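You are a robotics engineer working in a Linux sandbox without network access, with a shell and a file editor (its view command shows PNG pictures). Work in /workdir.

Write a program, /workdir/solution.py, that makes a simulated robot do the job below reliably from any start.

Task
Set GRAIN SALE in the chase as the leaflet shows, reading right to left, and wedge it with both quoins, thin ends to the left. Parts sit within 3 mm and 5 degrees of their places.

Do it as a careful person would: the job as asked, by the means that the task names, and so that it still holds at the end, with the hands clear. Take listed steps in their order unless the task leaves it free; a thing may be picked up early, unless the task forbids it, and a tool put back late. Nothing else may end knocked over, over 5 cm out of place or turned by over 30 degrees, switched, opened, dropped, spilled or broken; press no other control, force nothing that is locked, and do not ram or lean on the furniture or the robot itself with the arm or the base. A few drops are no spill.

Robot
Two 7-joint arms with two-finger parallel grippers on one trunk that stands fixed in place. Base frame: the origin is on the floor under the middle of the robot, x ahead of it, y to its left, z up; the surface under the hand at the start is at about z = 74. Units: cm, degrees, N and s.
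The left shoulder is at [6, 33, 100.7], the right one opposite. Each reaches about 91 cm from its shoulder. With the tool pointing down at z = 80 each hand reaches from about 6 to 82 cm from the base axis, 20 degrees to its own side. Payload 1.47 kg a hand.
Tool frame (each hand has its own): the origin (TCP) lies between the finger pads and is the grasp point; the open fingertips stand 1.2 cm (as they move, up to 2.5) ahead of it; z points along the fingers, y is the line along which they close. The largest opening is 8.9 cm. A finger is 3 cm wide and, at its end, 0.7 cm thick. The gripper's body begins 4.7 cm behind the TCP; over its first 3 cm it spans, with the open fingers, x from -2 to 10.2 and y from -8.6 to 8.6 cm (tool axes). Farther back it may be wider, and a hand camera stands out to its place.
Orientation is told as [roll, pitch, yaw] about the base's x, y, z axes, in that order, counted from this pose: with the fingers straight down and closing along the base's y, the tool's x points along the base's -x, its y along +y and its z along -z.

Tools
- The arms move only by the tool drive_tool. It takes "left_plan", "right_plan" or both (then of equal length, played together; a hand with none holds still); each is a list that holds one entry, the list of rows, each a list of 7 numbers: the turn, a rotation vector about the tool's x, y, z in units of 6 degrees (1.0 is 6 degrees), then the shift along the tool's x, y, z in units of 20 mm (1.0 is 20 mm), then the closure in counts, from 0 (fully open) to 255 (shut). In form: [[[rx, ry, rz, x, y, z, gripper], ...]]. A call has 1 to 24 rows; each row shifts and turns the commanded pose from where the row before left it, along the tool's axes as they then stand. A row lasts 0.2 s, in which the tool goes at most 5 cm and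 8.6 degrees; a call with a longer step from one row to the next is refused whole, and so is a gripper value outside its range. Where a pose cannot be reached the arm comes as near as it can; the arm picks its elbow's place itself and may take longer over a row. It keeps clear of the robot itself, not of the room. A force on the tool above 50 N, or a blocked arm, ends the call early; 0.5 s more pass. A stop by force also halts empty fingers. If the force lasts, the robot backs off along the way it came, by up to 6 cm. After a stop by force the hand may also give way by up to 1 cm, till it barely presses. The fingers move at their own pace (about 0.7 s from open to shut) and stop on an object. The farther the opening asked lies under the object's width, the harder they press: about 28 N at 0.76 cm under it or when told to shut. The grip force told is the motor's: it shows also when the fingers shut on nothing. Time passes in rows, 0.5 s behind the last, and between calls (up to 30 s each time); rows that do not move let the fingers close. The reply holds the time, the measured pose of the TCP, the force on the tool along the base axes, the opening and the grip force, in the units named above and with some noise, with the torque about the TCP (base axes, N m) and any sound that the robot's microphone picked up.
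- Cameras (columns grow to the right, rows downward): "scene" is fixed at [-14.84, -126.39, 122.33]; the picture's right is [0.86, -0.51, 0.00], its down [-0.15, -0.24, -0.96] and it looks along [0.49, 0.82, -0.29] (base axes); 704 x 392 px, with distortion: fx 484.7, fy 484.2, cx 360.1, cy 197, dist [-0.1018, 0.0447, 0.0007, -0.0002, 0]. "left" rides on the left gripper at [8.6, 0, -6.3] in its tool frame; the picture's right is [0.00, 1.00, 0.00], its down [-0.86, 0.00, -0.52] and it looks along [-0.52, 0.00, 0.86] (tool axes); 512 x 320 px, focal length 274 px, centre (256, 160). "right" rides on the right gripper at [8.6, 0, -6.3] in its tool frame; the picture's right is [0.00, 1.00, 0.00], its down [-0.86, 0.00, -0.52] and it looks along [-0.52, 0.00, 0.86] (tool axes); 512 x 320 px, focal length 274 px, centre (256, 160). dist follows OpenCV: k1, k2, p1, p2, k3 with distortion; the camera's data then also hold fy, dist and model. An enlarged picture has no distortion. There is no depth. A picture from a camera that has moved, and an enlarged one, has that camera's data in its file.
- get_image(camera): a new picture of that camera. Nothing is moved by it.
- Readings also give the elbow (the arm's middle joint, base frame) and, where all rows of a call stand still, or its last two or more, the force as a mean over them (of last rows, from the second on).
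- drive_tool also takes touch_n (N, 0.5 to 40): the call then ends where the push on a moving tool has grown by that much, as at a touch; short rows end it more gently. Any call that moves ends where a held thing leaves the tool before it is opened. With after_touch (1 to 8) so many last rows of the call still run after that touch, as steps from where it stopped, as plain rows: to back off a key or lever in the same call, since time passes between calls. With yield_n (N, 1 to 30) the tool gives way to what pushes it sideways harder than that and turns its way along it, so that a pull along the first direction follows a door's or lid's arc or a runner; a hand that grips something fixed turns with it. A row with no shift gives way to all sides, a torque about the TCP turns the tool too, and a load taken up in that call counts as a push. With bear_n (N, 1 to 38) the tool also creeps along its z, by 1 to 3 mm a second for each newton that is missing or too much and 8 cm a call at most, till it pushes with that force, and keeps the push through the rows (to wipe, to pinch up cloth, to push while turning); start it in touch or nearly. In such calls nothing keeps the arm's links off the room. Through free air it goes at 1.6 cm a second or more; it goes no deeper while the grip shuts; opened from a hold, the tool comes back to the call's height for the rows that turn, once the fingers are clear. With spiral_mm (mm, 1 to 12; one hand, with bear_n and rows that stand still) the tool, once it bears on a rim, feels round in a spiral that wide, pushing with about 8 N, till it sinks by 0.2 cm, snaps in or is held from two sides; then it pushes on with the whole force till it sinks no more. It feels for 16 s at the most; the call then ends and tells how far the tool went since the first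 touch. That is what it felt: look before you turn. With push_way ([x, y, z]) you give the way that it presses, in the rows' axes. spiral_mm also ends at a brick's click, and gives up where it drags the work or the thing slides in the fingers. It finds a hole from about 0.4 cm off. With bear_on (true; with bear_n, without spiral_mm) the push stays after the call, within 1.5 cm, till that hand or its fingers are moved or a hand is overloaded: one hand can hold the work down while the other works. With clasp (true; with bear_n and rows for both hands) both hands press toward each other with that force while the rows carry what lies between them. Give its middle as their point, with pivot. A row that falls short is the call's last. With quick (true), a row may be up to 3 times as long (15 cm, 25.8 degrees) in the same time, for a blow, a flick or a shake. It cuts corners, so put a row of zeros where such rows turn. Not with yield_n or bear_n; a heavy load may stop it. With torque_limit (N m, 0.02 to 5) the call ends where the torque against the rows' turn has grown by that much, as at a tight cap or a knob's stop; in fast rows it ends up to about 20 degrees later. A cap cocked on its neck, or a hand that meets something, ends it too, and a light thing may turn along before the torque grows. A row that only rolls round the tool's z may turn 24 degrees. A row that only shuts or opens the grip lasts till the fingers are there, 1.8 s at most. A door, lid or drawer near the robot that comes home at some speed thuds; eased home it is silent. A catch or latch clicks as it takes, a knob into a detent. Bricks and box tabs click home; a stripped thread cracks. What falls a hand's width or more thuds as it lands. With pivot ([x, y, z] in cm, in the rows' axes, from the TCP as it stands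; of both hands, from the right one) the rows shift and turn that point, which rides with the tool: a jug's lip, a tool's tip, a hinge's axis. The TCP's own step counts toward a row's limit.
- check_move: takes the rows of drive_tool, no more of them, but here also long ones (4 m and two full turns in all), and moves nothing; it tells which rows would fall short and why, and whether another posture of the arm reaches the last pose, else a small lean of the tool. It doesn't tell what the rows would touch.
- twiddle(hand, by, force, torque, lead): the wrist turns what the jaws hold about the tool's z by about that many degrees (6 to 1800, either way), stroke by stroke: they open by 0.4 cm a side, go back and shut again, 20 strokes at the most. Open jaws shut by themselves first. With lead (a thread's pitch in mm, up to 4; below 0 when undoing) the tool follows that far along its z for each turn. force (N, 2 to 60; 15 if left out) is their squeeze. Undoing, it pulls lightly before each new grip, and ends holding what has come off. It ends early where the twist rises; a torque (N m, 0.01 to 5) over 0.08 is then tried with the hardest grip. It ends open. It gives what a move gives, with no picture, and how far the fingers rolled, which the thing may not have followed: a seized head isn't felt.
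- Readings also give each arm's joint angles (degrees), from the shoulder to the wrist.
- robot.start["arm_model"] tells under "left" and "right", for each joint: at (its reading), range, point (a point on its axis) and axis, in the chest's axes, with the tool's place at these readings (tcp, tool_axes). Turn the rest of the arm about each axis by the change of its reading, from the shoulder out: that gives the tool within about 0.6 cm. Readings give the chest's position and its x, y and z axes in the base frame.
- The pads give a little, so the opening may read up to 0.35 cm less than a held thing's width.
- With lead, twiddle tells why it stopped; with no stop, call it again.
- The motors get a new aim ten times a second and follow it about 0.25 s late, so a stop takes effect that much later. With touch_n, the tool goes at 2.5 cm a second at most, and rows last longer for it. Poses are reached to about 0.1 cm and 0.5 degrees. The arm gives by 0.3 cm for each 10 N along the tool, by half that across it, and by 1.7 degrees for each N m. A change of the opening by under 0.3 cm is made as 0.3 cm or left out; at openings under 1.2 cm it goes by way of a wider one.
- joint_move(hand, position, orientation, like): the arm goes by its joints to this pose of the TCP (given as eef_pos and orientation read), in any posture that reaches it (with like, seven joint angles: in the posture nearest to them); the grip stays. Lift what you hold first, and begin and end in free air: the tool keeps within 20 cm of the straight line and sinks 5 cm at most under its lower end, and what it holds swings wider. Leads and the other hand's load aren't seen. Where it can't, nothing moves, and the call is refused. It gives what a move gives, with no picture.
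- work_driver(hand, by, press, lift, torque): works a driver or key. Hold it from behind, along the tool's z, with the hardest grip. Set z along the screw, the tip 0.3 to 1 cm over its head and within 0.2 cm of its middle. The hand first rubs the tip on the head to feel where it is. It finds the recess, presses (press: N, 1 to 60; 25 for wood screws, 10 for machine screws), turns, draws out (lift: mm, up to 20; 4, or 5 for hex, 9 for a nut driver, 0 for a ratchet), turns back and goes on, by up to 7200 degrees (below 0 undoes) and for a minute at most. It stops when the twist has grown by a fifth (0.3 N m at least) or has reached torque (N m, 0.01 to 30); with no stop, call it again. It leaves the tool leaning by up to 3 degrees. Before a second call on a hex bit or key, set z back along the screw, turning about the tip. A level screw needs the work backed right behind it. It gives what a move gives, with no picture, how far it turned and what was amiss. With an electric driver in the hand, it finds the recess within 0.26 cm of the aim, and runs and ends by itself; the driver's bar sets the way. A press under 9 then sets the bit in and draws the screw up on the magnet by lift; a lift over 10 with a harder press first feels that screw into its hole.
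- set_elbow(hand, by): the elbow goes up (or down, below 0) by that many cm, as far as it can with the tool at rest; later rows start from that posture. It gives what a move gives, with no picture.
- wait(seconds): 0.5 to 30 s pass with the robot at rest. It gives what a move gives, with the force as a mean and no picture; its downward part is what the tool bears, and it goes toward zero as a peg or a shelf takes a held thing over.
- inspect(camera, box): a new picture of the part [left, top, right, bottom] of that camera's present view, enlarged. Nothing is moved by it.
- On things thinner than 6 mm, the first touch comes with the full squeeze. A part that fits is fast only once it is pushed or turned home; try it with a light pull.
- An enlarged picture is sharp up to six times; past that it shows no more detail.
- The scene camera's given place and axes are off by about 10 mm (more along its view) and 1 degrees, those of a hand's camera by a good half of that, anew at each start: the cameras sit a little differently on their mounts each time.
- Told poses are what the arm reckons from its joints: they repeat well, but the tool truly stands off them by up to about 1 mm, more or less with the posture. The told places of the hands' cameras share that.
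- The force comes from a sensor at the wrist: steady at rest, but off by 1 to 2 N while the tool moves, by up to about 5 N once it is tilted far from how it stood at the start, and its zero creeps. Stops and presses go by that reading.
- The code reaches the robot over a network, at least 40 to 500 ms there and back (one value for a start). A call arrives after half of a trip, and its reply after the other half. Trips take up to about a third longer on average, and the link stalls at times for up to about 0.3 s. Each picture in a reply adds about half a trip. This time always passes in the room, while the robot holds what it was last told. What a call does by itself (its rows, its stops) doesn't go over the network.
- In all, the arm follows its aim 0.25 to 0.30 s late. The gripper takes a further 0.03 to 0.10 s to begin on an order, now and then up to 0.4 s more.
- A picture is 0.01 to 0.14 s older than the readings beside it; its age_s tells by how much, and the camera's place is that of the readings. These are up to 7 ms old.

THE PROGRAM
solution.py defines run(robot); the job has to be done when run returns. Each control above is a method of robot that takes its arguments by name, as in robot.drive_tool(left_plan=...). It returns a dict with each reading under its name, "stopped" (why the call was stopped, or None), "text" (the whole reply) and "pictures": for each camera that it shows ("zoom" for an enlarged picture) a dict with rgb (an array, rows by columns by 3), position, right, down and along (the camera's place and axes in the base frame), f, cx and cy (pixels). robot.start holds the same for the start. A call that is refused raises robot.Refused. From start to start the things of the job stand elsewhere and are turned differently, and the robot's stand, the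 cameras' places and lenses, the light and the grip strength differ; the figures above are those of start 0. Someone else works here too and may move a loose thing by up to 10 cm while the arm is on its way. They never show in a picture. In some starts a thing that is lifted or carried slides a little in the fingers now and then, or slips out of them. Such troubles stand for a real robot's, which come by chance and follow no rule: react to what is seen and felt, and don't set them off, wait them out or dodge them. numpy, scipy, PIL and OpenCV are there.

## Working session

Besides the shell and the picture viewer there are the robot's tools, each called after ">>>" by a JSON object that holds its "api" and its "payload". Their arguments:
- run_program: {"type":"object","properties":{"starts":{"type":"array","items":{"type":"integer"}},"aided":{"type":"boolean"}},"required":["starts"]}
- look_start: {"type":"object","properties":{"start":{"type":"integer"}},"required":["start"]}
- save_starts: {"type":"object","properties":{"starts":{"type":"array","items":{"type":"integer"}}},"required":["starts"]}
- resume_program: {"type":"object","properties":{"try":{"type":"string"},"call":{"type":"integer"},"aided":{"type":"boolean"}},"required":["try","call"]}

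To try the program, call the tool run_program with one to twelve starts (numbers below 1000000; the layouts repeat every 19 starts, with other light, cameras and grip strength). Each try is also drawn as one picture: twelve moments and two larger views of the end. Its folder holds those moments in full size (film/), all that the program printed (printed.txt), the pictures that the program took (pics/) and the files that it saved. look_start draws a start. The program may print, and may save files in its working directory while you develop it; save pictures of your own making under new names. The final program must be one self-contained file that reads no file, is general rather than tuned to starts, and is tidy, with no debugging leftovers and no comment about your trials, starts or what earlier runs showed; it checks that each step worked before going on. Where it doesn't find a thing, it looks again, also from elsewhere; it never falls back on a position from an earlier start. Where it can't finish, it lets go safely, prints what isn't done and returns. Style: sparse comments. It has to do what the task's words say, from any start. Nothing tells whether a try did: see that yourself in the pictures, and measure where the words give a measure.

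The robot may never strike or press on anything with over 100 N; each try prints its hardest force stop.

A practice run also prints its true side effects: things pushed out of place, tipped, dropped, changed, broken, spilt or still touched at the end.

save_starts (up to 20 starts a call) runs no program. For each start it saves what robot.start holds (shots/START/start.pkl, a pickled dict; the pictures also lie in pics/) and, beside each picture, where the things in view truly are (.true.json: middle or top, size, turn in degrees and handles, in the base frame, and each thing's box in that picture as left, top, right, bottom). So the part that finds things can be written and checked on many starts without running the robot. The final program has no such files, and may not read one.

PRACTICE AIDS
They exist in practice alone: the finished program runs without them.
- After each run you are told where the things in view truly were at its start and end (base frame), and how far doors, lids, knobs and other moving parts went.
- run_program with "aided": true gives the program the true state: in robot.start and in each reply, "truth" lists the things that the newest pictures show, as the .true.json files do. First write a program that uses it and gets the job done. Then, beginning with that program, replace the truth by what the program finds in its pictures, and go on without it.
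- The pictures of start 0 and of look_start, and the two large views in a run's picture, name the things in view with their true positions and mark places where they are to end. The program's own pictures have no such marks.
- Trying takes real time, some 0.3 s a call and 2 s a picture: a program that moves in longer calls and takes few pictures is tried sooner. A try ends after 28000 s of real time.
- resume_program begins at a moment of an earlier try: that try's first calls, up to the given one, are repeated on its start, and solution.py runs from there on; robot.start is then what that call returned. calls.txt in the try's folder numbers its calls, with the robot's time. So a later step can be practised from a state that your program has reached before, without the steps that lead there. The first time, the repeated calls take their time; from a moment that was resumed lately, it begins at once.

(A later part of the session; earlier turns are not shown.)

```bash
cd /workdir; cat dev/s1_model.py dev/s2_view.py
```

```text
"""Set GRAIN SALE in the chase and wedge it. Lengths in cm, angles in degrees."""
from contextlib import suppress
from itertools import chain, islice, product

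import cv2
import numpy as np
from numpy.linalg import inv, norm
from scipy.spatial.transform import Rotation

TABLE = 74.0
FLOOR, WALL = 0.7, 2.0
INNER_X, INNER_Y = 8.75, 8.2
TYPE_HIGH, SHOULDER, SPACE_HIGH, QUOIN_HIGH = 2.33, 2.1, 1.6, 2.05
TAPER = 1.4 / 17.4
OPEN = 8.9
CARRY, FREE = 4.2, 7.5  # over the table: a carried part's underside, and empty fingertips

# Block width and mirrored face outline (x, y pairs in 0.1 mm) of each letter.
FACES = {
    "G": (3.4, ["-71 221 -126 181 -144 133 -149 74 -33 72 -28 132 -5 147 22 138 30 119 29 -116"
                " 8 -146 -21 -143 -32 -124 -33 -43 -2 -41 -3 36 -148 37 -149 -224 -101 -225"
                " -80 -190 -54 -212 -17 -226 22 -230 91 -215 135 -168 148 -102 150 105 134 172"
                " 83 216 5 230"]),
    "R": (3.2, ["138 -229 138 228 -61 228 -100 215 -125 188 -139 133 -139 80 -126 36 -89 11"
                " -118 -8 -130 -38 -131 -228 -20 -229 -19 -41 -9 -25 24 -22 25 -228",
                "22 145 22 60 -14 62 -27 82 -27 125 -14 143"]),
    "A": (3.6, ["159 -229 102 229 -103 229 -159 -229 -47 -229 -37 -156 34 -156 43 -229",
                "-27 -81 0 149 26 -81"]),
    "I": (1.6, ["59 -230 59 230 -59 230 -59 -230"]),
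    "N": (3.8, ["-168 229 -168 -228 -34 -228 34 -11 35 -228 168 -228 168 228 27 228 -34 21"
                " -34 229"]),
    "L": (2.6, ["-109 -229 107 -229 107 229 1 229 0 -150 -109 -150"]),
    "E": (2.8, ["117 -229 117 229 -112 229 -112 140 -1 140 -1 54 -107 54 -107 -33 0 -33"
                " 0 -138 -119 -138 -119 -229"]),
    "S": (3.0, ["44 227 -35 227 -72 215 -98 194 -122 139 -126 95 -21 95 -19 130 -5 144 24 137"
                " 25 113 11 91 -74 19 -100 -8 -127 -63 -127 -136 -102 -194 -46 -226 30 -228"
                " 74 -216 114 -178 127 -138 127 -56 25 -56 23 -126 11 -144 -17 -141 -23 -91"
                " -13 -67 6 -45 70 7 105 41 125 80 127 143 116 177 80 213"]),
}


class Failed(Exception):
    """A step did not go as it should."""


def wrap(degrees):
    return (degrees + 180) % 360 - 180


def unit(v):
    return v / np.maximum(norm(v, axis=-1, keepdims=True), 1e-9)


def rigid(shift=(0, 0, 0), turn=(0, 0, 0)):
    pose = np.eye(4)
    pose[:3, :3] = Rotation.from_rotvec(np.radians(turn)).as_matrix()
    pose[:3, 3] = shift
    return pose


def flat(x, y, z, yaw=0.0):
    return rigid((x, y, z), (0, 0, yaw))


def moved(pose, points):
    return np.asarray(points, float) @ pose[:3, :3].T + pose[:3, 3]


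def yaw_of(pose):
    return np.degrees(np.arctan2(pose[1, 0], pose[0, 0]))


def turn_of(pose):
    return Rotation.from_matrix(pose[:3, :3]).as_rotvec(degrees=True)


def shifted(pose, shift):
    return rigid(shift) @ pose


def distance(a, b):
    return norm(a[:3, 3] - b[:3, 3])


def angle(a, b):
    return norm(turn_of(inv(a) @ b))


def between(a, b, part):
    change = inv(a) @ b
    return a @ rigid(change[:3, 3] * part, turn_of(change) * part)


def stepwise(a, b, step, turn):
    """Poses from a on to b, at most so many cm and degrees apart."""
    count = int(np.ceil(max(distance(a, b) / step, angle(a, b) / turn, 1)))
    return [between(a, b, (i + 1) / count) for i in range(count)]


def box(x0, x1, y0, y1):
    return np.array([[x0, y0], [x1, y0], [x1, y1], [x0, y1]], float)


def at_height(outline, z):
    return np.c_[outline, np.full(len(outline), z)]


def grid(xs, ys, z):
    return at_height(np.reshape(np.meshgrid(xs, ys), (2, -1)).T, z)


def outward(outline):
    along = unit(np.roll(outline, -1, 0) - outline)
    return np.c_[along[:, 1], -along[:, 0], np.zeros(len(along))]


def solid(outline, low, high):
    """Bounding planes of an upright four-sided prism; inside, planes @ (p, 1) < 0."""
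    normals = np.vstack([outward(outline), [[0, 0, 1], [0, 0, -1]]])
    return np.c_[normals, np.r_[-(normals[:4, :2] * outline).sum(1), -high, low]]


def rest_on(plane):
    """The pose that lays a bounding plane on the ground."""
    up = -plane[:3]
    first = np.array([1.0, 0, 0]) if abs(up[2]) > 0.5 else np.cross(up, (0, 0, 1))
    pose = rigid((0, 0, -plane[3]))
    pose[:3, :3] = first, np.cross(up, first), up
    return pose


class Shape:
    """A thing's edges and skin as sample points, and its bulk as convex solids.

    warmth is the log of red over blue in its colour, counted from the table's.
    """

    def __init__(self, outline, height, warmth):
        self.outline, self.height, self.warmth = outline, height, warmth
        self.size = np.ptp(outline, axis=0)
        self.long = self.size.max() > 6
        self.corners = np.vstack([at_height(outline, 0), at_height(outline, height)])
        self.middle = self.corners.mean(0)
        self.rests = [rest_on(plane) for plane in solid(outline, 0, height)]
        self.samples, self.skin = np.zeros((0, 14)), np.zeros((0, 6))
        self.solids, self.face, self.face_warmth = [], [], warmth

    def edge(self, a, b, face1, face2, sign):
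        length = norm(b - a)
        count = max(1, round(length / min(0.12 + self.size.max() / 75, 0.4)))
        points = a + (b - a) * ((np.arange(count) + 0.5) / count)[:, None]
        rest = np.r_[(b - a) / length, face1, face2, sign, len(self.samples)]
        self.samples = np.vstack([self.samples, np.c_[points, np.tile(rest, (count, 1))]])

    def ring(self, outline, z, up=1, sign=0):
        """sign: 1 where the inside is the brighter side, -1 where it is the darker."""
        points = at_height(outline, z)
        for a, b, normal in zip(points, np.roll(points, -1, 0), outward(outline)):
            self.edge(a, b, normal, (0, 0, up), sign)

    def patch(self, a, b, c, d):
        """Spreads points over a four-sided face, each with its share of the face's area vector."""
        area = np.cross(c - a, d - b) / 2
        count = int(np.clip(3 * norm(area), 6, 60))
        u, v = (np.arange(count)[:, None] + 0.5) * [[[1 / count]], [[0.618]]] % 1
        points = (1 - v) * (a + u * (b - a)) + v * (d + u * (c - d))
        self.skin = np.vstack([self.skin, np.c_[points, np.tile(area / count, (count, 1))]])

    def prism(self, outline, low, high, sign=0):
        self.ring(outline, high, 1, sign)
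        self.ring(outline, low, -1, sign)
        normals, below, above = outward(outline), at_height(outline, low), at_height(outline, high)
        for i in range(4):
            self.edge(below[i], above[i], normals[i - 1], normals[i], sign)
            self.patch(below[i - 1], below[i], above[i], above[i - 1])
        self.patch(*above)
        self.patch(*below[::-1])
        self.solids.append(solid(outline, low, high))


def block(outline, height, warmth):
    shape = Shape(np.array(outline, float), height, warmth)
    shape.prism(shape.outline, 0, height)
    return shape


def letter(width, face):
    shape = Shape(box(-width / 2, width / 2, -2.5, 2.5), TYPE_HIGH, 0.33)
    shape.prism(shape.outline, 0, SHOULDER, -1)
    shape.face_warmth = 0.79
    for i, text in enumerate(face):
        outline = np.array(text.split(), float).reshape(-1, 2) / 100
        if (cv2.contourArea(np.float32(outline), True) > 0) != (i == 0):
            outline = outline[::-1]
        shape.ring(outline, TYPE_HIGH, 1, 1)
        shape.face.append(outline)
    return shape


def quoin(width, warmth):
    half = width / 2
    return block([[-2, -half], [2, -half], [2, half], [-2, half - 4 * TAPER]], QUOIN_HIGH, warmth)


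def rule():
    shape = Shape(box(-7.85, 7.85, -0.4, 0.4), TYPE_HIGH, 1.12)
    shape.prism(shape.outline, 0, 1.83)
    shape.prism(box(-7.85, 7.85, -0.19, 0.19), 1.83, TYPE_HIGH)
    del shape.rests[4]  # it does not stand on its ridge
    return shape


def chase():
    x, y = INNER_X + 1.5, INNER_Y + 1.5
    shape = Shape(box(-x, x, -y, y), WALL, 0.0)
    shape.prism(shape.outline, 0, WALL)
    inner = box(-INNER_X, INNER_X, -INNER_Y, INNER_Y)[::-1]
    shape.face, shape.face_warmth = [box(-4, 4, INNER_Y + 0.3, INNER_Y + 1.2)], 1.2
    shape.ring(inner, WALL)
    shape.ring(inner, FLOOR)
    shape.ring(shape.face[0], WALL + 0.02)
    walls = (box(-x, -INNER_X, -y, y), box(INNER_X, x, -y, y),
             box(-x, x, -y, -INNER_Y), box(-x, x, INNER_Y, y))
    shape.solids = [solid(wall, 0, WALL) for wall in walls] + [solid(shape.outline, 0, FLOOR)]
    return shape


# Each shape is given as it lies in the chase: x to the right, y toward the red mark.
SHAPES = {
    "chase": chase(),
    "long stick": block(box(-8.7, 8.7, -0.85, 0.85), SPACE_HIGH, 0.64),
    "short stick": block(box(-0.85, 0.85, -5.35, 5.35), SPACE_HIGH, 0.64),
    "rule": rule(),
    "quad": block(box(-0.9, 0.9, -2.5, 2.5), SPACE_HIGH, 0.48),
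    "foot stick": block([[-8.7, -1.2], [8.7, 0.2], [8.7, 1.2], [-8.7, 1.2]], SPACE_HIGH, 0.64),
    "red quoin": quoin(1.89, 1.1),
    "green quoin": quoin(2.51, -0.15),
    **{name: letter(*face) for name, face in FACES.items()},
}
SYMMETRIC = ("long stick", "short stick", "rule", "quad", "I")


class Part:
    def __init__(self, name, pose, score=1.0):
        self.name, self.pose, self.score, self.shape = name, pose, score, SHAPES[name]

    def at(self, pose):
        return Part(self.name, pose, self.score)

    def middle(self):
        return moved(self.pose, self.shape.middle)

    def corners(self):
        return moved(self.pose, self.shape.corners)

    def core(self):
        """Points well inside the part."""
        return moved(self.pose, 0.7 * self.shape.skin[::3, :3] + 0.3 * self.shape.middle)

    def solids(self):
        return np.array(self.shape.solids) @ inv(self.pose)

    def holds(self, points, margin=0.0):
        """How many of some points lie in the part or within a margin of it."""
        planes = self.solids()
        return int(((planes[..., :3] @ points.T + planes[..., 3:]).max(1) < margin).any(0).sum())

    def rest(self):
        """Of the ways that the shape can lie, the one that the part is nearest to."""
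        return max(self.shape.rests, key=lambda rest: rest[2, :3] @ self.pose[2, :3])

    def laid(self, level=TABLE):
        """The part's pose if it lay flat on a level, just where it is."""
        rest = self.rest()
        pose = flat(0, 0, level, yaw_of(self.pose @ inv(rest))) @ rest
        return shifted(pose, (self.middle() - moved(pose, self.shape.middle)) * (1, 1, 0))

    def lies_on(self, level):
        return np.abs(self.at(self.laid(level)).corners() - self.corners()).max() < 0.05

    def stands_on(self, level):
        return self.pose[2, 2] > 0.9 and self.lies_on(level)


def tip_length(opening):
    """How far the fingertips stand ahead of the TCP."""
    return np.sqrt(5.47 ** 2 - ((opening - 1.8) / 2) ** 2) - 2.93


def sample(image, pixels):
    return cv2.remap(image, np.float32(pixels), None, cv2.INTER_CUBIC,
                     borderMode=cv2.BORDER_REPLICATE)


def tones(rgb):
    """The logs of red over green, of blue over green, and of green."""
    log = np.log(rgb + 4)
    return np.dstack([log[..., 0] - log[..., 1], log[..., 2] - log[..., 1], log[..., 1]])


def table_tones(rgb, otherwise):
    """The tones of the green table, where a picture shows enough of it."""
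    pixels = tones(rgb)[rgb.max(2) > 45]
    pixels = pixels[(pixels[:, 0] + pixels[:, 1] < -0.15) & (pixels[:, 0] < 0.02)]
    counts, reds, blues = np.histogram2d(*pixels[:, :2].T, 40, [[-0.6, 0.2]] * 2)
    i, j = np.unravel_index(cv2.blur(counts, (3, 3)).argmax(), counts.shape)
    pixels = pixels[norm(pixels[:, :2] - (reds[i], blues[j]), axis=1) < 0.07]
    return np.median(pixels, axis=0) if len(pixels) > 3000 else otherwise


class Colours:
    """A picture's colours, counted from the table's so that a colour cast drops out."""

    def __init__(self, rgb, table):
        red, blue, light = np.moveaxis(tones(rgb) - table, 2, 0)
        self.lit, self.warmth = rgb.max(2) > 45, np.float32(red - blue)
        self.table = self.lit & (np.hypot(red, blue) < 0.09)
        self.grey = self.lit & (np.hypot(red - 0.17, blue - 0.15) < 0.07)
        self.white = (np.hypot(red - 0.2, blue - 0.11) < 0.11) & (light > 0.0)
        self.red = self.lit & (red > 0.75)
        self.green = (red < -0.11) & (light > -1.6)
        self.bright = light > -0.55
        self.brown = (rgb.max(2) > 18) & (self.warmth > 0.16) & (red > 0.14) & (red < 0.7)
        self.wood = self.brown & self.lit & (self.warmth > 0.22)
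        self.face = self.wood & self.bright

    def of(self, name):
        return {"red quoin": self.red, "green quoin": self.green}.get(name, self.wood)


class View:
    """A hand camera's picture; `mount` is the camera's pose in the tool frame."""

    def __init__(self, picture, mount, tool, opening, table):
        self.f, self.centre = picture["f"], np.array([picture["cx"], picture["cy"]], float)
        self.rgb = cv2.GaussianBlur(np.float32(picture["rgb"]), (0, 0), 0.7)
        self.slopes = [cv2.Sobel(self.rgb, -1, dx, 1 - dx, scale=1 / 8) for dx in (1, 0)]
        self.table = table if self.f > 400 else table_tones(self.rgb, table)
        self.colours = Colours(self.rgb, self.table)
        self.tool, self.pose = tool, tool @ mount
        tip, inner = tip_length(opening) + 0.1, opening / 2 - 0.05
        fingers = [solid(box(-1.65, 1.65, *sorted((side * inner, side * (inner + thick)))), -7, end)
                   for side in (1, -1) for thick, end in ((0.9, tip), (1.6, tip - 0.6), (3, -1))]
        self.fingers = np.array(fingers) @ inv(tool)

    def project(self, points):
        p = (points - self.pose[:3, 3]) @ self.pose[:3, :3]
        return p[..., :2] / np.maximum(p[..., 2:], 1e-3) * self.f + self.centre - 0.5

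    def rays(self, pixels):
        rays = np.c_[(pixels + 0.5 - self.centre) / self.f, np.ones(len(pixels))]
        return rays @ self.pose[:3, :3].T

    def on_plane(self, pixels, z):
        rays = self.rays(pixels)
        return self.pose[:3, 3] + rays * (z - self.pose[2, 3]) / np.minimum(rays[:, 2:], -1e-3)

    def sees(self, points, things=()):
        """Which points are in the picture and hidden neither by a finger nor by a thing."""
        solids = np.concatenate([self.fingers] + [thing.solids() for thing in things])
        here = solids[..., :3] @ points.T + solids[..., 3:] + 0.02
        there = (solids @ self.pose[:, 3])[..., None] + 0.02
        with np.errstate(divide="ignore", invalid="ignore"):
            cross = here / (here - there)
        enter = np.where(here > 0, np.where(there > 0, 2, cross), 0).max(1)
        leave = np.where(there > 0, np.where(here > 0, -1, cross), 1).min(1)
        pixels = self.project(points)
        inside = ((pixels > 3) & (pixels < np.array(self.rgb.shape[1::-1]) - 4)).all(1)
        return inside & ~(enter < leave).any(0)

    def cover(self, points):
        """The mask of the convex hull of some points."""
        mask = np.zeros(self.rgb.shape[:2], np.uint8)
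        pixels = np.int32(np.rint(self.project(points)).clip(-20000, 20000))
        return cv2.fillConvexPoly(mask, cv2.convexHull(pixels), 1) > 0

    def share(self, mask, points, things=()):
        """The share of the visible points that lie in a mask."""
        columns, rows = np.int32(np.rint(self.project(points[self.sees(points, things)]))).T
        return mask[rows, columns].mean() if len(rows) else 0.0


class Edges:
    """The edge points of a part that a view can show, to be matched with the picture."""

    def __init__(self, view, part, others=()):
        rows, pose = part.shape.samples, part.pose
        ray = moved(inv(pose), view.pose[:3, 3]) - rows[:, :3]
        outline = (ray * rows[:, 6:9]).sum(1) * (ray * rows[:, 9:12]).sum(1) < 0
        rows = rows[outline | (rows[:, 12] >= 0)]
        rows = rows[view.sees(moved(pose, rows[:, :3]), [part, *others])]
        self.view, self.points, self.sign = view, rows[:, :3], rows[:, 12]
        here = self.pixels(pose)
        along = unit(view.project(moved(pose, self.points + 0.05 * rows[:, 3:6])) - here)
        out = np.where(self.sign[:, None] > 0, rows[:, 6:9], rows[:, 6:9] + rows[:, 9:12])
        out = view.project(moved(pose, self.points + 0.05 * out)) - here
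        self.normal = along[:, ::-1] * (1, -1)
        self.normal *= np.where((self.normal * out).sum(1, keepdims=True) < 0, -1, 1)
        near = np.abs(np.subtract.outer(*[np.arange(len(rows))] * 2)) <= 1
        self.blend = np.float32(near & np.equal.outer(rows[:, 13], rows[:, 13]))
        self.blend /= np.maximum(self.blend.sum(1, keepdims=True), 1)

    def pixels(self, pose):
        return self.view.project(moved(pose, self.points))

    def profile(self, pose, steps):
        """Edge strength along each point's normal."""
        if not len(self.points):
            return np.zeros((0, len(steps)))
        line = self.pixels(pose)[:, None] + steps[:, None] * self.normal[:, None]
        slope = sum(sample(image, line) * self.normal[:, None, i:i + 1]
                    for i, image in enumerate(self.view.slopes))
        slope = np.tensordot(self.blend, slope, 1)
        signed = self.sign[:, None] * (slope @ (-1.0, -0.55, -0.15))
        return np.where(self.sign[:, None] == 0, norm(slope, axis=2), signed.clip(0))

    def match(self, pose, reach):
        """Finds the picture's edge near each point, within about `reach` pixels."""
        steps = np.arange(-1.5 * reach - 1, 1.5 * reach + 1.1, 0.5)
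        power = self.profile(pose, steps)
        left, mid, right = power[:, :-2], power[:, 1:-1], power[:, 2:]
        merit = np.sqrt(mid) * np.exp(-0.5 * (steps[1:-1] / reach) ** 2)
        merit *= (mid > left) & (mid >= right)
        best = np.arange(len(power)), merit.argmax(1)
        bend = np.minimum(left[best] - 2 * mid[best] + right[best], -1e-6)
        offset = steps[1:-1][best[1]] + np.clip(0.25 * (left[best] - right[best]) / bend, -0.5, 0.5)
        self.target = self.pixels(pose) + offset[:, None] * self.normal
        self.weight = np.clip((mid[best] - 2) / 6, 0, 1) * (merit[best] > 0)

    def misses(self, pose):
        return ((self.pixels(pose) - self.target) * self.normal).sum(1)


def refine(groups, place, count, reaches):
    """Robust fit of `count` numbers; place(numbers) gives the pose of the groups of edges."""
    numbers = np.zeros(count)

    def misses(values):
        pose = place(values)
        return np.concatenate([group.misses(pose) for group in groups])

    for reach, rematch in reaches:
        for group in groups if rematch else ():
            group.match(place(numbers), reach)
        strength = np.concatenate([group.weight for group in groups])
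        miss = misses(numbers)
        slopes = np.array([misses(numbers + step) - miss for step in np.eye(count) * 0.01]).T * 100
        change = np.zeros(count)
        for scale in (reach, reach / 2, reach / 3):
            weight = strength / (1 + ((miss + slopes @ change) / scale) ** 2) ** 2
            change = -np.linalg.solve(slopes.T * weight @ slopes + np.eye(count),
                                      slopes.T * weight @ miss + numbers)
        numbers = numbers + change
    return numbers, strength * np.exp(-0.5 * (misses(numbers) / 0.9) ** 2)


def ways(x=0, y=0, z=0, about_x=0, about_y=0, about_z=0):
    """The ways that a thing may be off, along its own axes, each as far as it may be."""
    rows = np.diag([x, y, z, about_x, about_y, about_z]).astype(float)
    return rows[rows.any(1)]


def nudged(pose, change):
    return pose @ rigid(change[:3], change[3:])


def search(view, part, spans, others):
    """The pose on a grid around the part's whose edges lie best on the picture's."""
    edges, pose = Edges(view, part, others), part.pose
    if len(edges.points) < 10:
        return pose
    here = edges.pixels(pose)
    slopes = np.array([((edges.pixels(nudged(pose, span / 50)) - here) * edges.normal).sum(1) * 50
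                       for span in spans])
    counts = np.clip(np.ceil(np.abs(slopes).max(1) / 3), 1, 10 if len(spans) < 5 else 1)
    tries = np.meshgrid(*[np.linspace(-1, 1, 2 * int(count) + 1) for count in counts])
    tries = np.reshape(tries, (len(spans), -1)).T
    far = int(np.abs(slopes).sum(0).max()) + 2
    power = edges.profile(pose, np.arange(-far, far + 1.0))
    power = cv2.dilate(power / (power + 8), np.ones((1, 3)))
    some = np.arange(0, len(power), 1 + len(power) // 200)
    score = power[some, np.rint(tries @ slopes[:, some] + far).astype(int)].mean(1)
    return nudged(pose, tries[np.argmax(score - 0.01 * (tries ** 2).sum(1))] @ spans)


def fit(view, part, spans, others=()):
    """Moves a part onto a picture's edges.

    Returns its pose, the share of the edge points in view that were found, and their number.
    """
    pose = search(view, part, spans, others)
    for reaches in ((3.5, 3, 2.5), (2, 1.5, 1.5)):
        numbers, found = refine([Edges(view, part.at(pose), others)],
                                lambda numbers: nudged(pose, numbers @ spans),
                                len(spans), [(reach, True) for reach in reaches])
        pose = nudged(pose, numbers @ spans)
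    return pose, found.sum() / max(len(found), 1), len(found)


def calibrate(views, chase):
    """Fits the camera's mount and the chase's pose to views of the chase from all round."""
    mount, groups = inv(views[0].tool) @ views[0].pose, []
    for view in views:
        seeming = chase.at(fit(view, chase, ways(2.2, 2.2, 1.2, about_z=3))[0])
        seeming.pose = fit(view, seeming, ways(0.2, 0.2, 0.2, 1, 1, 0.5))[0]
        groups.append(Edges(view, seeming))
        groups[-1].match(seeming.pose, 1.5)

    def place(numbers):
        for view in views:
            view.pose = view.tool @ nudged(mount, numbers[:6])
        return chase.pose @ flat(numbers[6], numbers[7], 0, numbers[8])

    stages = [(r, False) for r in (200, 30, 10, 5)] + [(r, True) for r in (2.5, 2, 1.5, 1.5)]
    numbers, found = refine(groups, place, 9, stages)
    return nudged(mount, numbers[:6]), place(numbers), found.mean()
```

```bash
cd /workdir; cat dev/s3_find.py dev/s4_arm.py
```

```text
def blobs(view, mask):
    """Outlines of the patches in a mask that neither the picture's edge nor a finger cuts."""
    mask = cv2.morphologyEx(np.uint8(mask), cv2.MORPH_OPEN, np.ones((2, 2)), anchor=(1, 1))
    contours = cv2.findContours(mask, cv2.RETR_EXTERNAL, cv2.CHAIN_APPROX_NONE)[0]
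    outlines = [contour[:, 0] - 0.5 for contour in contours if len(contour) > 12]
    return [outline for outline in outlines if view.sees(view.on_plane(outline, TABLE)).all()]


def extent(view, blob, z):
    """Middle and direction (as a pose), length and width of a blob that lies at height z."""
    points = view.on_plane(blob, z)[:, :2]
    middle, (length, width), yaw = cv2.minAreaRect(np.float32(points))
    if width > length:
        length, width, yaw = width, length, yaw + 90
    return flat(*middle, z, yaw), length, width


def face_match(view, part):
    """Correlation between a letter's face and the picture, at the best small shift."""
    half = np.array([round(part.shape.size[0] * 5), 25])
    model = np.zeros(2 * half[::-1] * 4 + 4, np.uint8)
    cv2.fillPoly(model, [np.int32(np.rint((outline * 10 + half) * 4 + 1.5))
                         for outline in part.shape.face], 255)
    model = cv2.resize(np.float32(model), None, fx=0.25, fy=0.25, interpolation=cv2.INTER_AREA)
    xs, ys = [np.arange(-n - 3, n + 4) / 10 for n in half]
    pixels = view.project(moved(part.pose, grid(xs, ys, TYPE_HIGH))).reshape(len(ys), len(xs), 2)
    seen = sample(view.rgb, pixels) @ np.float32((2, 0, -1))
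    model = cv2.GaussianBlur(model, (0, 0), 0.8)
    return float(cv2.matchTemplate(seen, model, cv2.TM_CCOEFF_NORMED).max())


def top_match(view, part, others=()):
    """The share of a part's top that has the part's colour."""
    top = grid(*np.linspace(-0.35, 0.35, 9) * part.shape.size[:, None], part.shape.height + 0.05)
    top = moved(part.pose, top + part.shape.middle * (1, 1, 0))
    return view.share(view.colours.of(part.name), top, others)


def margin_match(view, part):
    """The share of a margin round a part that has the part's colour."""
    corners = part.shape.corners
    margin = view.cover(moved(part.pose, corners + 0.6 * np.sign(corners) * (1, 1, 0)))
    margin &= cv2.dilate(np.uint8(view.cover(part.corners())), np.ones((5, 5))) == 0
    return view.colours.of(part.name)[margin].sum() / max(margin.sum(), 1)


def judge(view, part, others):
    """Fits a part near its pose; the score is near 1 where it is there."""
    pose, found, count = fit(view, part, ways(0.7, 0.7, about_z=4 if part.shape.long else 10), others)
    part = part.at(pose)
    if part.name in FACES:
        looks = face_match(view, part)
    else:
        looks = top_match(view, part) - margin_match(view, part)
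    part.score = (found + looks) / 2 * min(1.0, count / 30)
    return part


def distinct(parts):
    """Of findings that take the same room keeps the best, letters first."""
    kept = []
    for part in sorted(parts, key=lambda part: -part.score - 0.15 * (part.name in FACES)):
        if not any(other.holds(part.core()) or part.holds(other.core()) for other in kept):
            kept.append(part)
    return kept


def find_parts(view, skip, others):
    """The parts that stand upright on the table, leaving out the pixels in `skip`."""
    colours, seeds = view.colours, []
    for blob in blobs(view, colours.face & ~skip):
        middle, length, width = extent(view, blob, TABLE + TYPE_HIGH)
        if 3.8 < length < 6.2 and 0.6 < width < 4.8:
            tries = [Part(name, middle @ flat(0, 0, -TYPE_HIGH, yaw + more))
                     for name in FACES if abs(FACES[name][0] - 0.3 - width) < 1.1
                     for yaw in (90, -90) for more in (-7, 0, 7)]
            tries = sorted([(face_match(view, part), part) for part in tries], key=lambda e: -e[0])
            seeds += [part for match, part in tries[:3] if match > max(0.55, tries[0][0] - 0.08)]
    kinds = ((colours.red, ["red quoin"]), (colours.green, ["green quoin"]),
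             (colours.wood, ["long stick", "short stick", "foot stick", "rule", "quad"]))
    for mask, names in kinds:
        for blob in blobs(view, mask & ~skip):
            middle, length, width = extent(view, blob, TABLE + 1.2)
            for name in names:
                x, y = SHAPES[name].size
                if -0.9 < length - max(x, y) < 2.6 and -1.0 < width - min(x, y) < 2.6:
                    yaws = [0] if name in SYMMETRIC else [0, 180]
                    yaws += [90 + yaw for yaw in yaws] if length - width < 1 else []
                    seeds += [Part(name, middle @ flat(0, 0, -1.2, yaw + 90 * (y > x)))
                              for yaw in yaws]
    return [part for part in (judge(view, seed, others) for seed in seeds) if part.score > 0.72]


def find_chase(views):
    """The chase, by its red mark, or None."""
    found = []
    for view in views:
        for blob in blobs(view, view.colours.red):
            middle, length, width = extent(view, blob, TABLE + WALL)
            for yaw in (0, 180) if 7 < length < 9.2 and width < 1.8 else ():
                pose = middle @ flat(0, 0, -WALL, yaw) @ flat(0, -INNER_Y - 0.75, 0)
                floor = moved(pose, grid(range(-6, 7, 2), range(-6, 7, 2), FLOOR))
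                if view.share(view.colours.table, floor) < 0.15:
                    pose, share, count = fit(view, Part("chase", pose), ways(1, 1, 1.2, about_z=4))
                    pose[2, 3] = TABLE
                    found.append(Part("chase", pose, share * min(1, count / 450)))
    return max([part for part in found if part.score > 0.4], key=lambda p: p.score, default=None)


class Bench:
    """A map of the table top, the wall behind it, and the leaflet that leans back on it."""

    XS, YS = np.arange(15, 110, 0.5), np.arange(-85, 85, 0.5)
    LEAN, HEIGHT = np.tan(np.radians(28)), 28

    def __init__(self, views):
        points = grid(self.XS, self.YS, TABLE)
        table, white = np.zeros((2, len(points)), bool)
        for view in views:
            seen = view.sees(points)
            columns, rows = np.int32(np.rint(view.project(points[seen]))).T
            table[seen] |= view.colours.table[rows, columns]
            white[seen] |= view.colours.white[rows, columns]
        table = self.largest(table)
        if not table.any():
            raise Failed("the table is not to be seen")
        self.top = np.zeros((len(self.YS), len(self.XS)), np.uint8)
        cv2.fillConvexPoly(self.top, cv2.convexHull(self.cells(points[table])), 1)
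        white &= cv2.erode(self.top, np.ones((5, 5))).ravel() > 0
        sheet = points[self.largest(white & ~table), :2]
        self.wall, self.leaflet = points[table, 0].max() + 0.5, None
        if len(sheet) > 100:
            ys = np.unique(sheet[:, 1])
            xs = np.array([sheet[sheet[:, 1] == y, 0].min() for y in ys])
            lines = [(xs - slope * ys, slope) for slope in np.linspace(-0.6, 0.6, 121)]
            offsets, slope = max(lines, key=lambda e: (e[0] < np.percentile(e[0], 5) + 0.6).sum())
            foot = ys[offsets < np.percentile(offsets, 5) + 1.5]
            y = (foot.min() + foot.max()) / 2
            x = np.percentile(offsets, 20) - 0.25 + slope * y
            self.leaflet = flat(x, y, TABLE, -np.degrees(np.arctan(slope)))
            self.half = np.ptp(foot) / 2 * np.hypot(1, slope) + 0.5

    def largest(self, cells):
        image = np.uint8(cells).reshape(len(self.YS), -1)
        image = cv2.morphologyEx(image, cv2.MORPH_OPEN, np.ones((3, 3)))
        labels = cv2.connectedComponents(cv2.dilate(image, np.ones((3, 3))))[1] * image
        return labels.ravel() == np.bincount(labels.ravel(), minlength=2)[1:].argmax() + 1

    def cells(self, points):
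        cells = np.rint((points[:, :2] - (self.XS[0], self.YS[0])) * 2)
        return np.int32(cells.clip(0, (len(self.XS) - 1, len(self.YS) - 1)))

    def read(self, chart, points):
        columns, rows = self.cells(points).T
        return chart[rows, columns]

    def room(self, things):
        """A chart of the distance to the nearest thing or edge."""
        free, blocks = self.top.copy(), [thing.corners() for thing in things]
        if self.leaflet is not None:
            blocks.append(moved(self.leaflet, at_height(box(-1, 30, -self.half, self.half), 0)))
        for corners in blocks:
            cv2.fillConvexPoly(free, cv2.convexHull(self.cells(corners)), 0)
        return cv2.distanceTransform(free, cv2.DIST_L2, 5) / 2

    def clearance(self, points):
        """The least distance, roughly, from some points to the leaflet or the room's wall."""
        room = self.wall - points[:, 0].max()
        if self.leaflet is None:
            return room
        x, y, z = moved(inv(self.leaflet), points).T
        ahead = (z * self.LEAN - x) / np.hypot(1, self.LEAN)
        return min(room, np.max([ahead, np.abs(y) - self.half, z - self.HEIGHT], axis=0).min())

    def off_table(self, view, wary=False):
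        """The pixels that show the leaflet or the room; if wary, also the table's rim."""
        rows, columns = np.indices(view.rgb.shape[:2])[:, ::4, ::4]
        pixels = np.c_[columns.ravel(), rows.ravel()] + 1.5
        points = view.on_plane(pixels, TABLE)
        mask = self.read(cv2.dilate(self.top, np.ones((3, 3))), view.on_plane(pixels, TABLE + 1)) == 0
        if wary:
            mask |= self.read(cv2.erode(self.top, np.ones((3, 3))), points) == 0
        if self.leaflet is not None:
            eye, ends = (moved(inv(self.leaflet), p) for p in (view.pose[:3, 3], points))
            near, far = eye[2] * self.LEAN - eye[0], -ends[:, 0]
            x, y, z = (eye + (ends - eye) * (near / np.maximum(near - far, 1e-6))[:, None]).T
            mask |= (near > 0) & (far < 0) & (np.abs(y) < self.half) & (z < self.HEIGHT)
        mask = np.uint8(mask.reshape(rows.shape))
        return cv2.resize(mask, view.rgb.shape[1::-1], interpolation=cv2.INTER_NEAREST) > 0


def foresee(view, things):
    """The warmth and the depth of each pixel, were there just these things on the table."""
    size = view.rgb.shape[:2]
    rays, eye = view.rays(np.indices(size)[::-1].reshape(2, -1).T), view.pose[:, 3]
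    depth = (TABLE - eye[2]) / np.minimum(rays[:, 2], -1e-3)
    warmth = np.zeros(len(rays), np.float32)
    bodies = [(view.fingers, np.arange(len(rays)), np.nan)]
    bodies += [(thing.solids(), np.flatnonzero(view.cover(thing.corners())), thing.shape.warmth)
               for thing in things]
    for solids, where, tone in bodies[::-1]:
        for planes in solids:
            slope = rays[where] @ planes[:, :3].T + 1e-12
            cross = -(planes @ eye) / slope
            enter = np.where(slope < 0, cross, 0).max(1)
            hit = enter < np.minimum(np.where(slope > 0, cross, np.inf).min(1), depth[where])
            depth[where[hit]], warmth[where[hit]] = enter[hit], tone
    fingers, warmth = np.isnan(warmth).reshape(size), np.nan_to_num(warmth).reshape(size)
    for thing in things:
        outlines = [view.project(moved(thing.pose, at_height(outline, thing.shape.height)))
                    for outline in thing.shape.face]
        if outlines and view.sees(thing.corners()).any():
            cv2.fillPoly(warmth, [np.int32(np.rint(o)) for o in outlines], thing.shape.face_warmth)
    return warmth, depth.reshape(size), fingers


class Clues:
    """What a view shows of a part in any attitude, beside the things known to be there."""

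    def __init__(self, view, name, things, bench):
        self.view, self.shape = view, SHAPES[name]
        expected, self.depth, fingers = foresee(view, things)
        self.scale = view.f / np.median(self.depth)
        colours = Colours(cv2.GaussianBlur(view.rgb, (0, 0), 0.8), view.table)
        slack = np.ones((2 * int(0.2 * self.scale) + 3,) * 2)
        strange = ((colours.warmth > cv2.dilate(expected, slack) + 0.16)
                   | (colours.warmth < cv2.erode(expected, slack) - 0.2) & ~colours.bright)
        body, face = (colours.brown & (np.abs(colours.warmth - tone) < 0.17 + tone / 4)
                      for tone in (self.shape.warmth, self.shape.face_warmth))
        if "quoin" in name:
            body = face = colours.of(name)
            strange = strange | colours.green
        elif name in FACES:
            body &= ~colours.bright
        clear = ~(fingers | bench.off_table(view, wary=True))
        self.signs = (body | face) & strange & clear
        other = np.where(colours.table | colours.grey, -1.0, -0.3 * colours.lit)
        worth = np.where(strange, 1.0, 0.25)
        gains = [np.where(body, worth, other), np.where(body, worth, other)]
        if name in FACES:
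            gains[1] = np.where(face, 1.4 * worth, np.where(body, 0.4 * worth, other))
        self.gains = np.array([cv2.GaussianBlur(gain * clear, (0, 0), 0.1 * self.scale)
                               for gain in gains])

    def score(self, poses):
        """For each of many poses, about 1 where the part's whole outline is filled by signs."""
        skin, eye = self.shape.skin, self.view.pose
        points, areas = (skin[:, i:i + 3] @ poses[:, :3, :3].transpose(0, 2, 1) for i in (0, 3))
        points = points + poses[:, None, :3, 3]
        shown = (areas * unit(eye[:3, 3] - points)).sum(2).clip(0)
        pixels = np.rint(self.view.project(points))
        inside = pixels.clip(0, np.array(self.depth.shape[::-1]) - 1)
        columns, rows = np.int32(inside).transpose(2, 0, 1)
        shown *= (inside == pixels).all(2)
        shown *= (points - eye[:3, 3]) @ eye[:3, 2] < self.depth[rows, columns] + 0.2
        gains = self.gains[np.int32(skin[:, 5] > 0), rows, columns]
        return (shown * gains).sum(1) * 4 / norm(skin[:, 3:], axis=1).sum()

    def offset(self, part, way):
        """How far along a way the signs lie from a part's outline."""
        shifts, gain = np.arange(-3, 3.01, 0.1), self.gains.max(0)
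        sums = [gain[self.view.cover(part.corners() + shift * way)].sum() for shift in shifts]
        return shifts[np.argmax(np.array(sums) / self.scale ** 2 - 0.1 * np.abs(shifts))]

    def leads(self):
        """(area, point) for each patch of signs."""
        reach = np.ones((2 * int(0.6 * self.scale) + 1,) * 2)
        signs = cv2.morphologyEx(np.uint8(self.signs), cv2.MORPH_OPEN, np.ones((3, 3)))
        labels = cv2.connectedComponents(cv2.dilate(signs, reach))[1] * signs
        patches = [np.argwhere(labels == label)[:, ::-1] for label in range(1, labels.max() + 1)]
        leads = []
        for patch in [patch for patch in patches if len(patch) > self.scale ** 2]:
            behind = self.view.rays(patch)[:, 2] * self.depth[patch[:, 1], patch[:, 0]]
            z = self.view.pose[2, 3] + np.median(behind) + 1.5
            leads.append((len(patch) / self.scale ** 2, self.view.on_plane(patch, z).mean(0)))
        return leads


def jolted(poses, middle, shifts, turns):
    """Many poses, each turned about the part's middle and shifted."""
    middles = poses[:, :3] @ np.r_[middle, 1]
    poses = poses.copy()
    poses[:, :3, :3] = Rotation.from_rotvec(np.radians(turns)).as_matrix() @ poses[:, :3, :3]
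    poses[:, :3, 3] = middles + shifts - poses[:, :3, :3] @ middle
    return poses


def locate(clues, part, point):
    """The part near a point where it agrees best with some views' clues: free, and laid flat."""
    shape, chance = part.shape, np.random.default_rng(0)
    length = shape.size.max()

    def rated(poses):
        poses[:, 2, 3] -= (poses[:, 2] @ np.c_[shape.corners, np.ones(8)].T - TABLE).min(1).clip(None, 0)
        return poses, np.mean([clue.score(poses) for clue in clues], axis=0)

    def climb(poses, free, sizes):
        for size in sizes:
            steps = chance.normal(size=(len(poses) * 16, 6)) * size * free
            steps[::16] = 0
            steps *= chance.random(steps.shape) < 0.6
            poses, scores = rated(jolted(np.repeat(poses, 16, 0), shape.middle,
                                         steps[:, :3], steps[:, 3:] * 90 / length))
            best = np.argsort(-scores)[:len(scores) // 16]
            poses, scores = poses[best], scores[best]
        return part.at(poses[0]), scores[0]

    found = []
    for rest in [rest for rest in shape.rests if moved(rest, shape.corners)[:, 2].max() < 6]:
        start = part.at(shifted(rest, (0, 0, TABLE)))
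        shifts = np.c_[chance.normal(point[:2] - start.middle()[:2], length / 8, (400, 2)),
                       chance.uniform(-1, 3.2, 400).clip(0)]
        turns = chance.uniform(0, 360, (400, 1)) * (0, 0, 1)
        poses, scores = rated(jolted(np.repeat([start.pose], 400, 0), shape.middle, shifts, turns))
        found.append(climb(poses[np.argsort(-scores)[:6]], 1, np.geomspace(0.8, 0.06, 22)))
    best = max(found, key=lambda entry: entry[1])[0]
    poses = [best.laid(TABLE + level) for level in (0, FLOOR, WALL, FLOOR + TYPE_HIGH)]
    poses.sort(key=lambda pose: norm(part.at(pose).middle() - best.middle()))
    return [best] + [climb(np.array([pose] * 3), (1, 1, 0, 0, 0, 1), np.geomspace(0.5, 0.03, 10))[0]
                     for pose in poses[:2]]


def lookalikes(part):
    """A flat-lying part, and its turns about its middle that fill much the same room."""
    shape, parts = part.shape, []
    for turn in Rotation.create_group("O").as_rotvec(degrees=True):
        turn = rigid(shape.middle, turn) @ rigid(-shape.middle)
        sizes = [np.ptp(moved(pose, shape.corners), axis=0) for pose in (turn, np.eye(4))]
        laid = part.at(part.pose @ turn).laid(part.corners()[:, 2].min())
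        if np.abs(sizes[0] - sizes[1]).max() < 0.85 and angle(laid, part.pose @ turn) < 20:
            parts.append(part.at(laid))
    return parts


def polish(views, part, others):
    """A part fitted in all six ways to the edges of several views."""
    spans = ways(0.2, 0.2, 0.2, 4, 4, 4)
    for reaches in ((10, 8, 6), (5, 4, 3)):
        numbers, _ = refine([Edges(view, part, others) for view in views],
                            lambda numbers: nudged(part.pose, numbers @ spans), 6,
                            [(reach * views[0].f / 800, True) for reach in reaches])
        part = part.at(nudged(part.pose, numbers @ spans))
    return part


def refit(views, part, others):
    """A part fitted to the first view's edges, and scored by those of all."""
    spans = ways(0.4, 0.4, about_z=5) @ np.kron(np.eye(2), part.pose[:3, :3])
    poses, shares, counts = zip(*[fit(view, part, spans, others) for view in views])
    return Part(part.name, poses[0] if shares[0] > 0.6 else part.pose,
                np.average(shares, weights=np.add(counts, 1e-3)))


DOWN = np.diag([-1.0, 1, -1, 1])


def hand_points(opening):
    """Outer points of the fingers, the knuckles, the camera and the wrist, in the tool frame."""
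    finger, knuckle = opening / 2 + 0.75, max(opening / 2 + 4.15, 6.0)
    return np.array([(x, side * y, z) for side in (1, -1) for x, y, z in (
        (1.5, finger, tip_length(opening)), (-1.5, finger, tip_length(opening)),
        (2, knuckle, -4.7), (-2, knuckle, -4.7), (10.4, 2.5, -4.7), (11.5, 2.5, -8), (-5, 4, -12))])


def finger_points(width, opening):
    """Points on the fingers, over the way that they close on a width, in the tool frame."""
    ys = np.linspace(width / 2 + 0.3, opening / 2 + 0.64, 4)
    profile = [(y, 0) for y in ys] + [(opening / 2 + 1.3, up) for up in (0.7, 1.5, 2.5, 3.5)]
    profile += [(y, up) for y in ys[::3] for up in (0.7, 1.5, 2.5, 3.5)]
    return np.array([(x, side * y, tip_length(width) - up) for x in np.linspace(-1.5, 1.5, 7)
                     for y, up in profile for side in (1, -1)])


def tool_pose(position, yaw, tilt=0.0, roll=0.0):
    """Fingers down; a tilt raises the camera's side of the hand."""
    return flat(*position, yaw) @ rigid(turn=(roll, tilt, 0)) @ DOWN


def grasp(tips, width, yaw, tilt=0.0, roll=0.0):
    """The tool's pose for the middle of its fingertips to be at `tips`."""
    return tool_pose(tips, yaw, tilt, roll) @ rigid((0, 0, -tip_length(width)))


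def attitude(tool):
    """The yaw, tilt and roll that tool_pose takes."""
    turn = Rotation.from_matrix((tool @ DOWN)[:3, :3])
    yaw = 2 * np.degrees(np.arctan2(*turn.as_quat()[2:]))
    roll, tilt, _ = turn_of(flat(0, 0, 0, -yaw) @ tool @ DOWN)
    return np.array([yaw, tilt, roll])


class Links:
    """An arm's kinematics, for postures with the elbow straight up."""

    def __init__(self, start, name):
        model = start["arm_model"][name]
        chest = np.eye(4)
        chest[:3] = np.c_[np.transpose(start["chest axes"]), start["chest position"]]
        self.side = 1 if name == "left" else -1
        self.at, self.limits = np.array(model["at"]), np.array(model["range"])
        self.points, self.axes = moved(chest, model["point"]), unit(model["axis"] @ chest[:3, :3].T)
        self.tool = np.eye(4)
        self.tool[:3] = np.c_[np.transpose(model["tool_axes"]), model["tcp"]]
        self.tool = chest @ self.tool
        self.shoulder = self.points[0]

    def forward(self, joints):
        """The tool's pose, and its shift and turn for a radian of each joint."""
        turns = Rotation.from_rotvec(self.axes * np.radians(joints - self.at)[:, None]).as_matrix()
        turn, shift, points, axes = np.eye(3), np.zeros(3), [], []
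        for point, axis, step in zip(self.points, self.axes, turns):
            points.append(turn @ point + shift)
            axes.append(turn @ axis)
            turn = turn @ step
            shift = points[-1] - turn @ point
        tool = np.eye(4)
        tool[:3] = turn @ self.tool[:3]
        tool[:3, 3] += shift
        return tool, np.c_[np.cross(axes, tool[:3, 3] - points), axes].T

    def bearing(self, position):
        return np.degrees(np.arctan2(*(position - self.shoulder)[1::-1]))

    def twist(self, tool):
        """The tool's yaw from the arm's bearing, as the last joint counts it."""
        return wrap(self.side * (attitude(tool)[0] - self.bearing(tool[:3, 3])) - 180)

    def posture(self, tool):
        """Joint angles for a pose, or None where it is out of reach."""
        if norm(moved(tool, (0, 0, -25)) - self.shoulder) > 73:
            return None
        swing = -self.side * self.bearing(tool[:3, 3])
        joints = np.array([swing, 20, 0, 100, 0, 60, self.twist(tool)])
        free = np.arange(7) != 2
        for _ in range(25):
            now, slopes = self.forward(joints)
            turn = np.radians(turn_of(tool @ inv(now)))
            miss = np.r_[tool[:3, 3] - now[:3, 3], turn * 20]
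            if np.abs(miss).max() < 0.02:
                inside = (joints > self.limits[:, 0] + 2) & (joints < self.limits[:, 1] - 2)
                return joints if inside.all() else None
            slopes = slopes[:, free] * np.array([[1, 1, 1, 20, 20, 20]]).T
            step = np.degrees(np.linalg.solve(slopes.T @ slopes + 0.05 * np.eye(6), slopes.T @ miss))
            joints[free] += step * min(1, 30 / np.abs(step).max())
        return None
```

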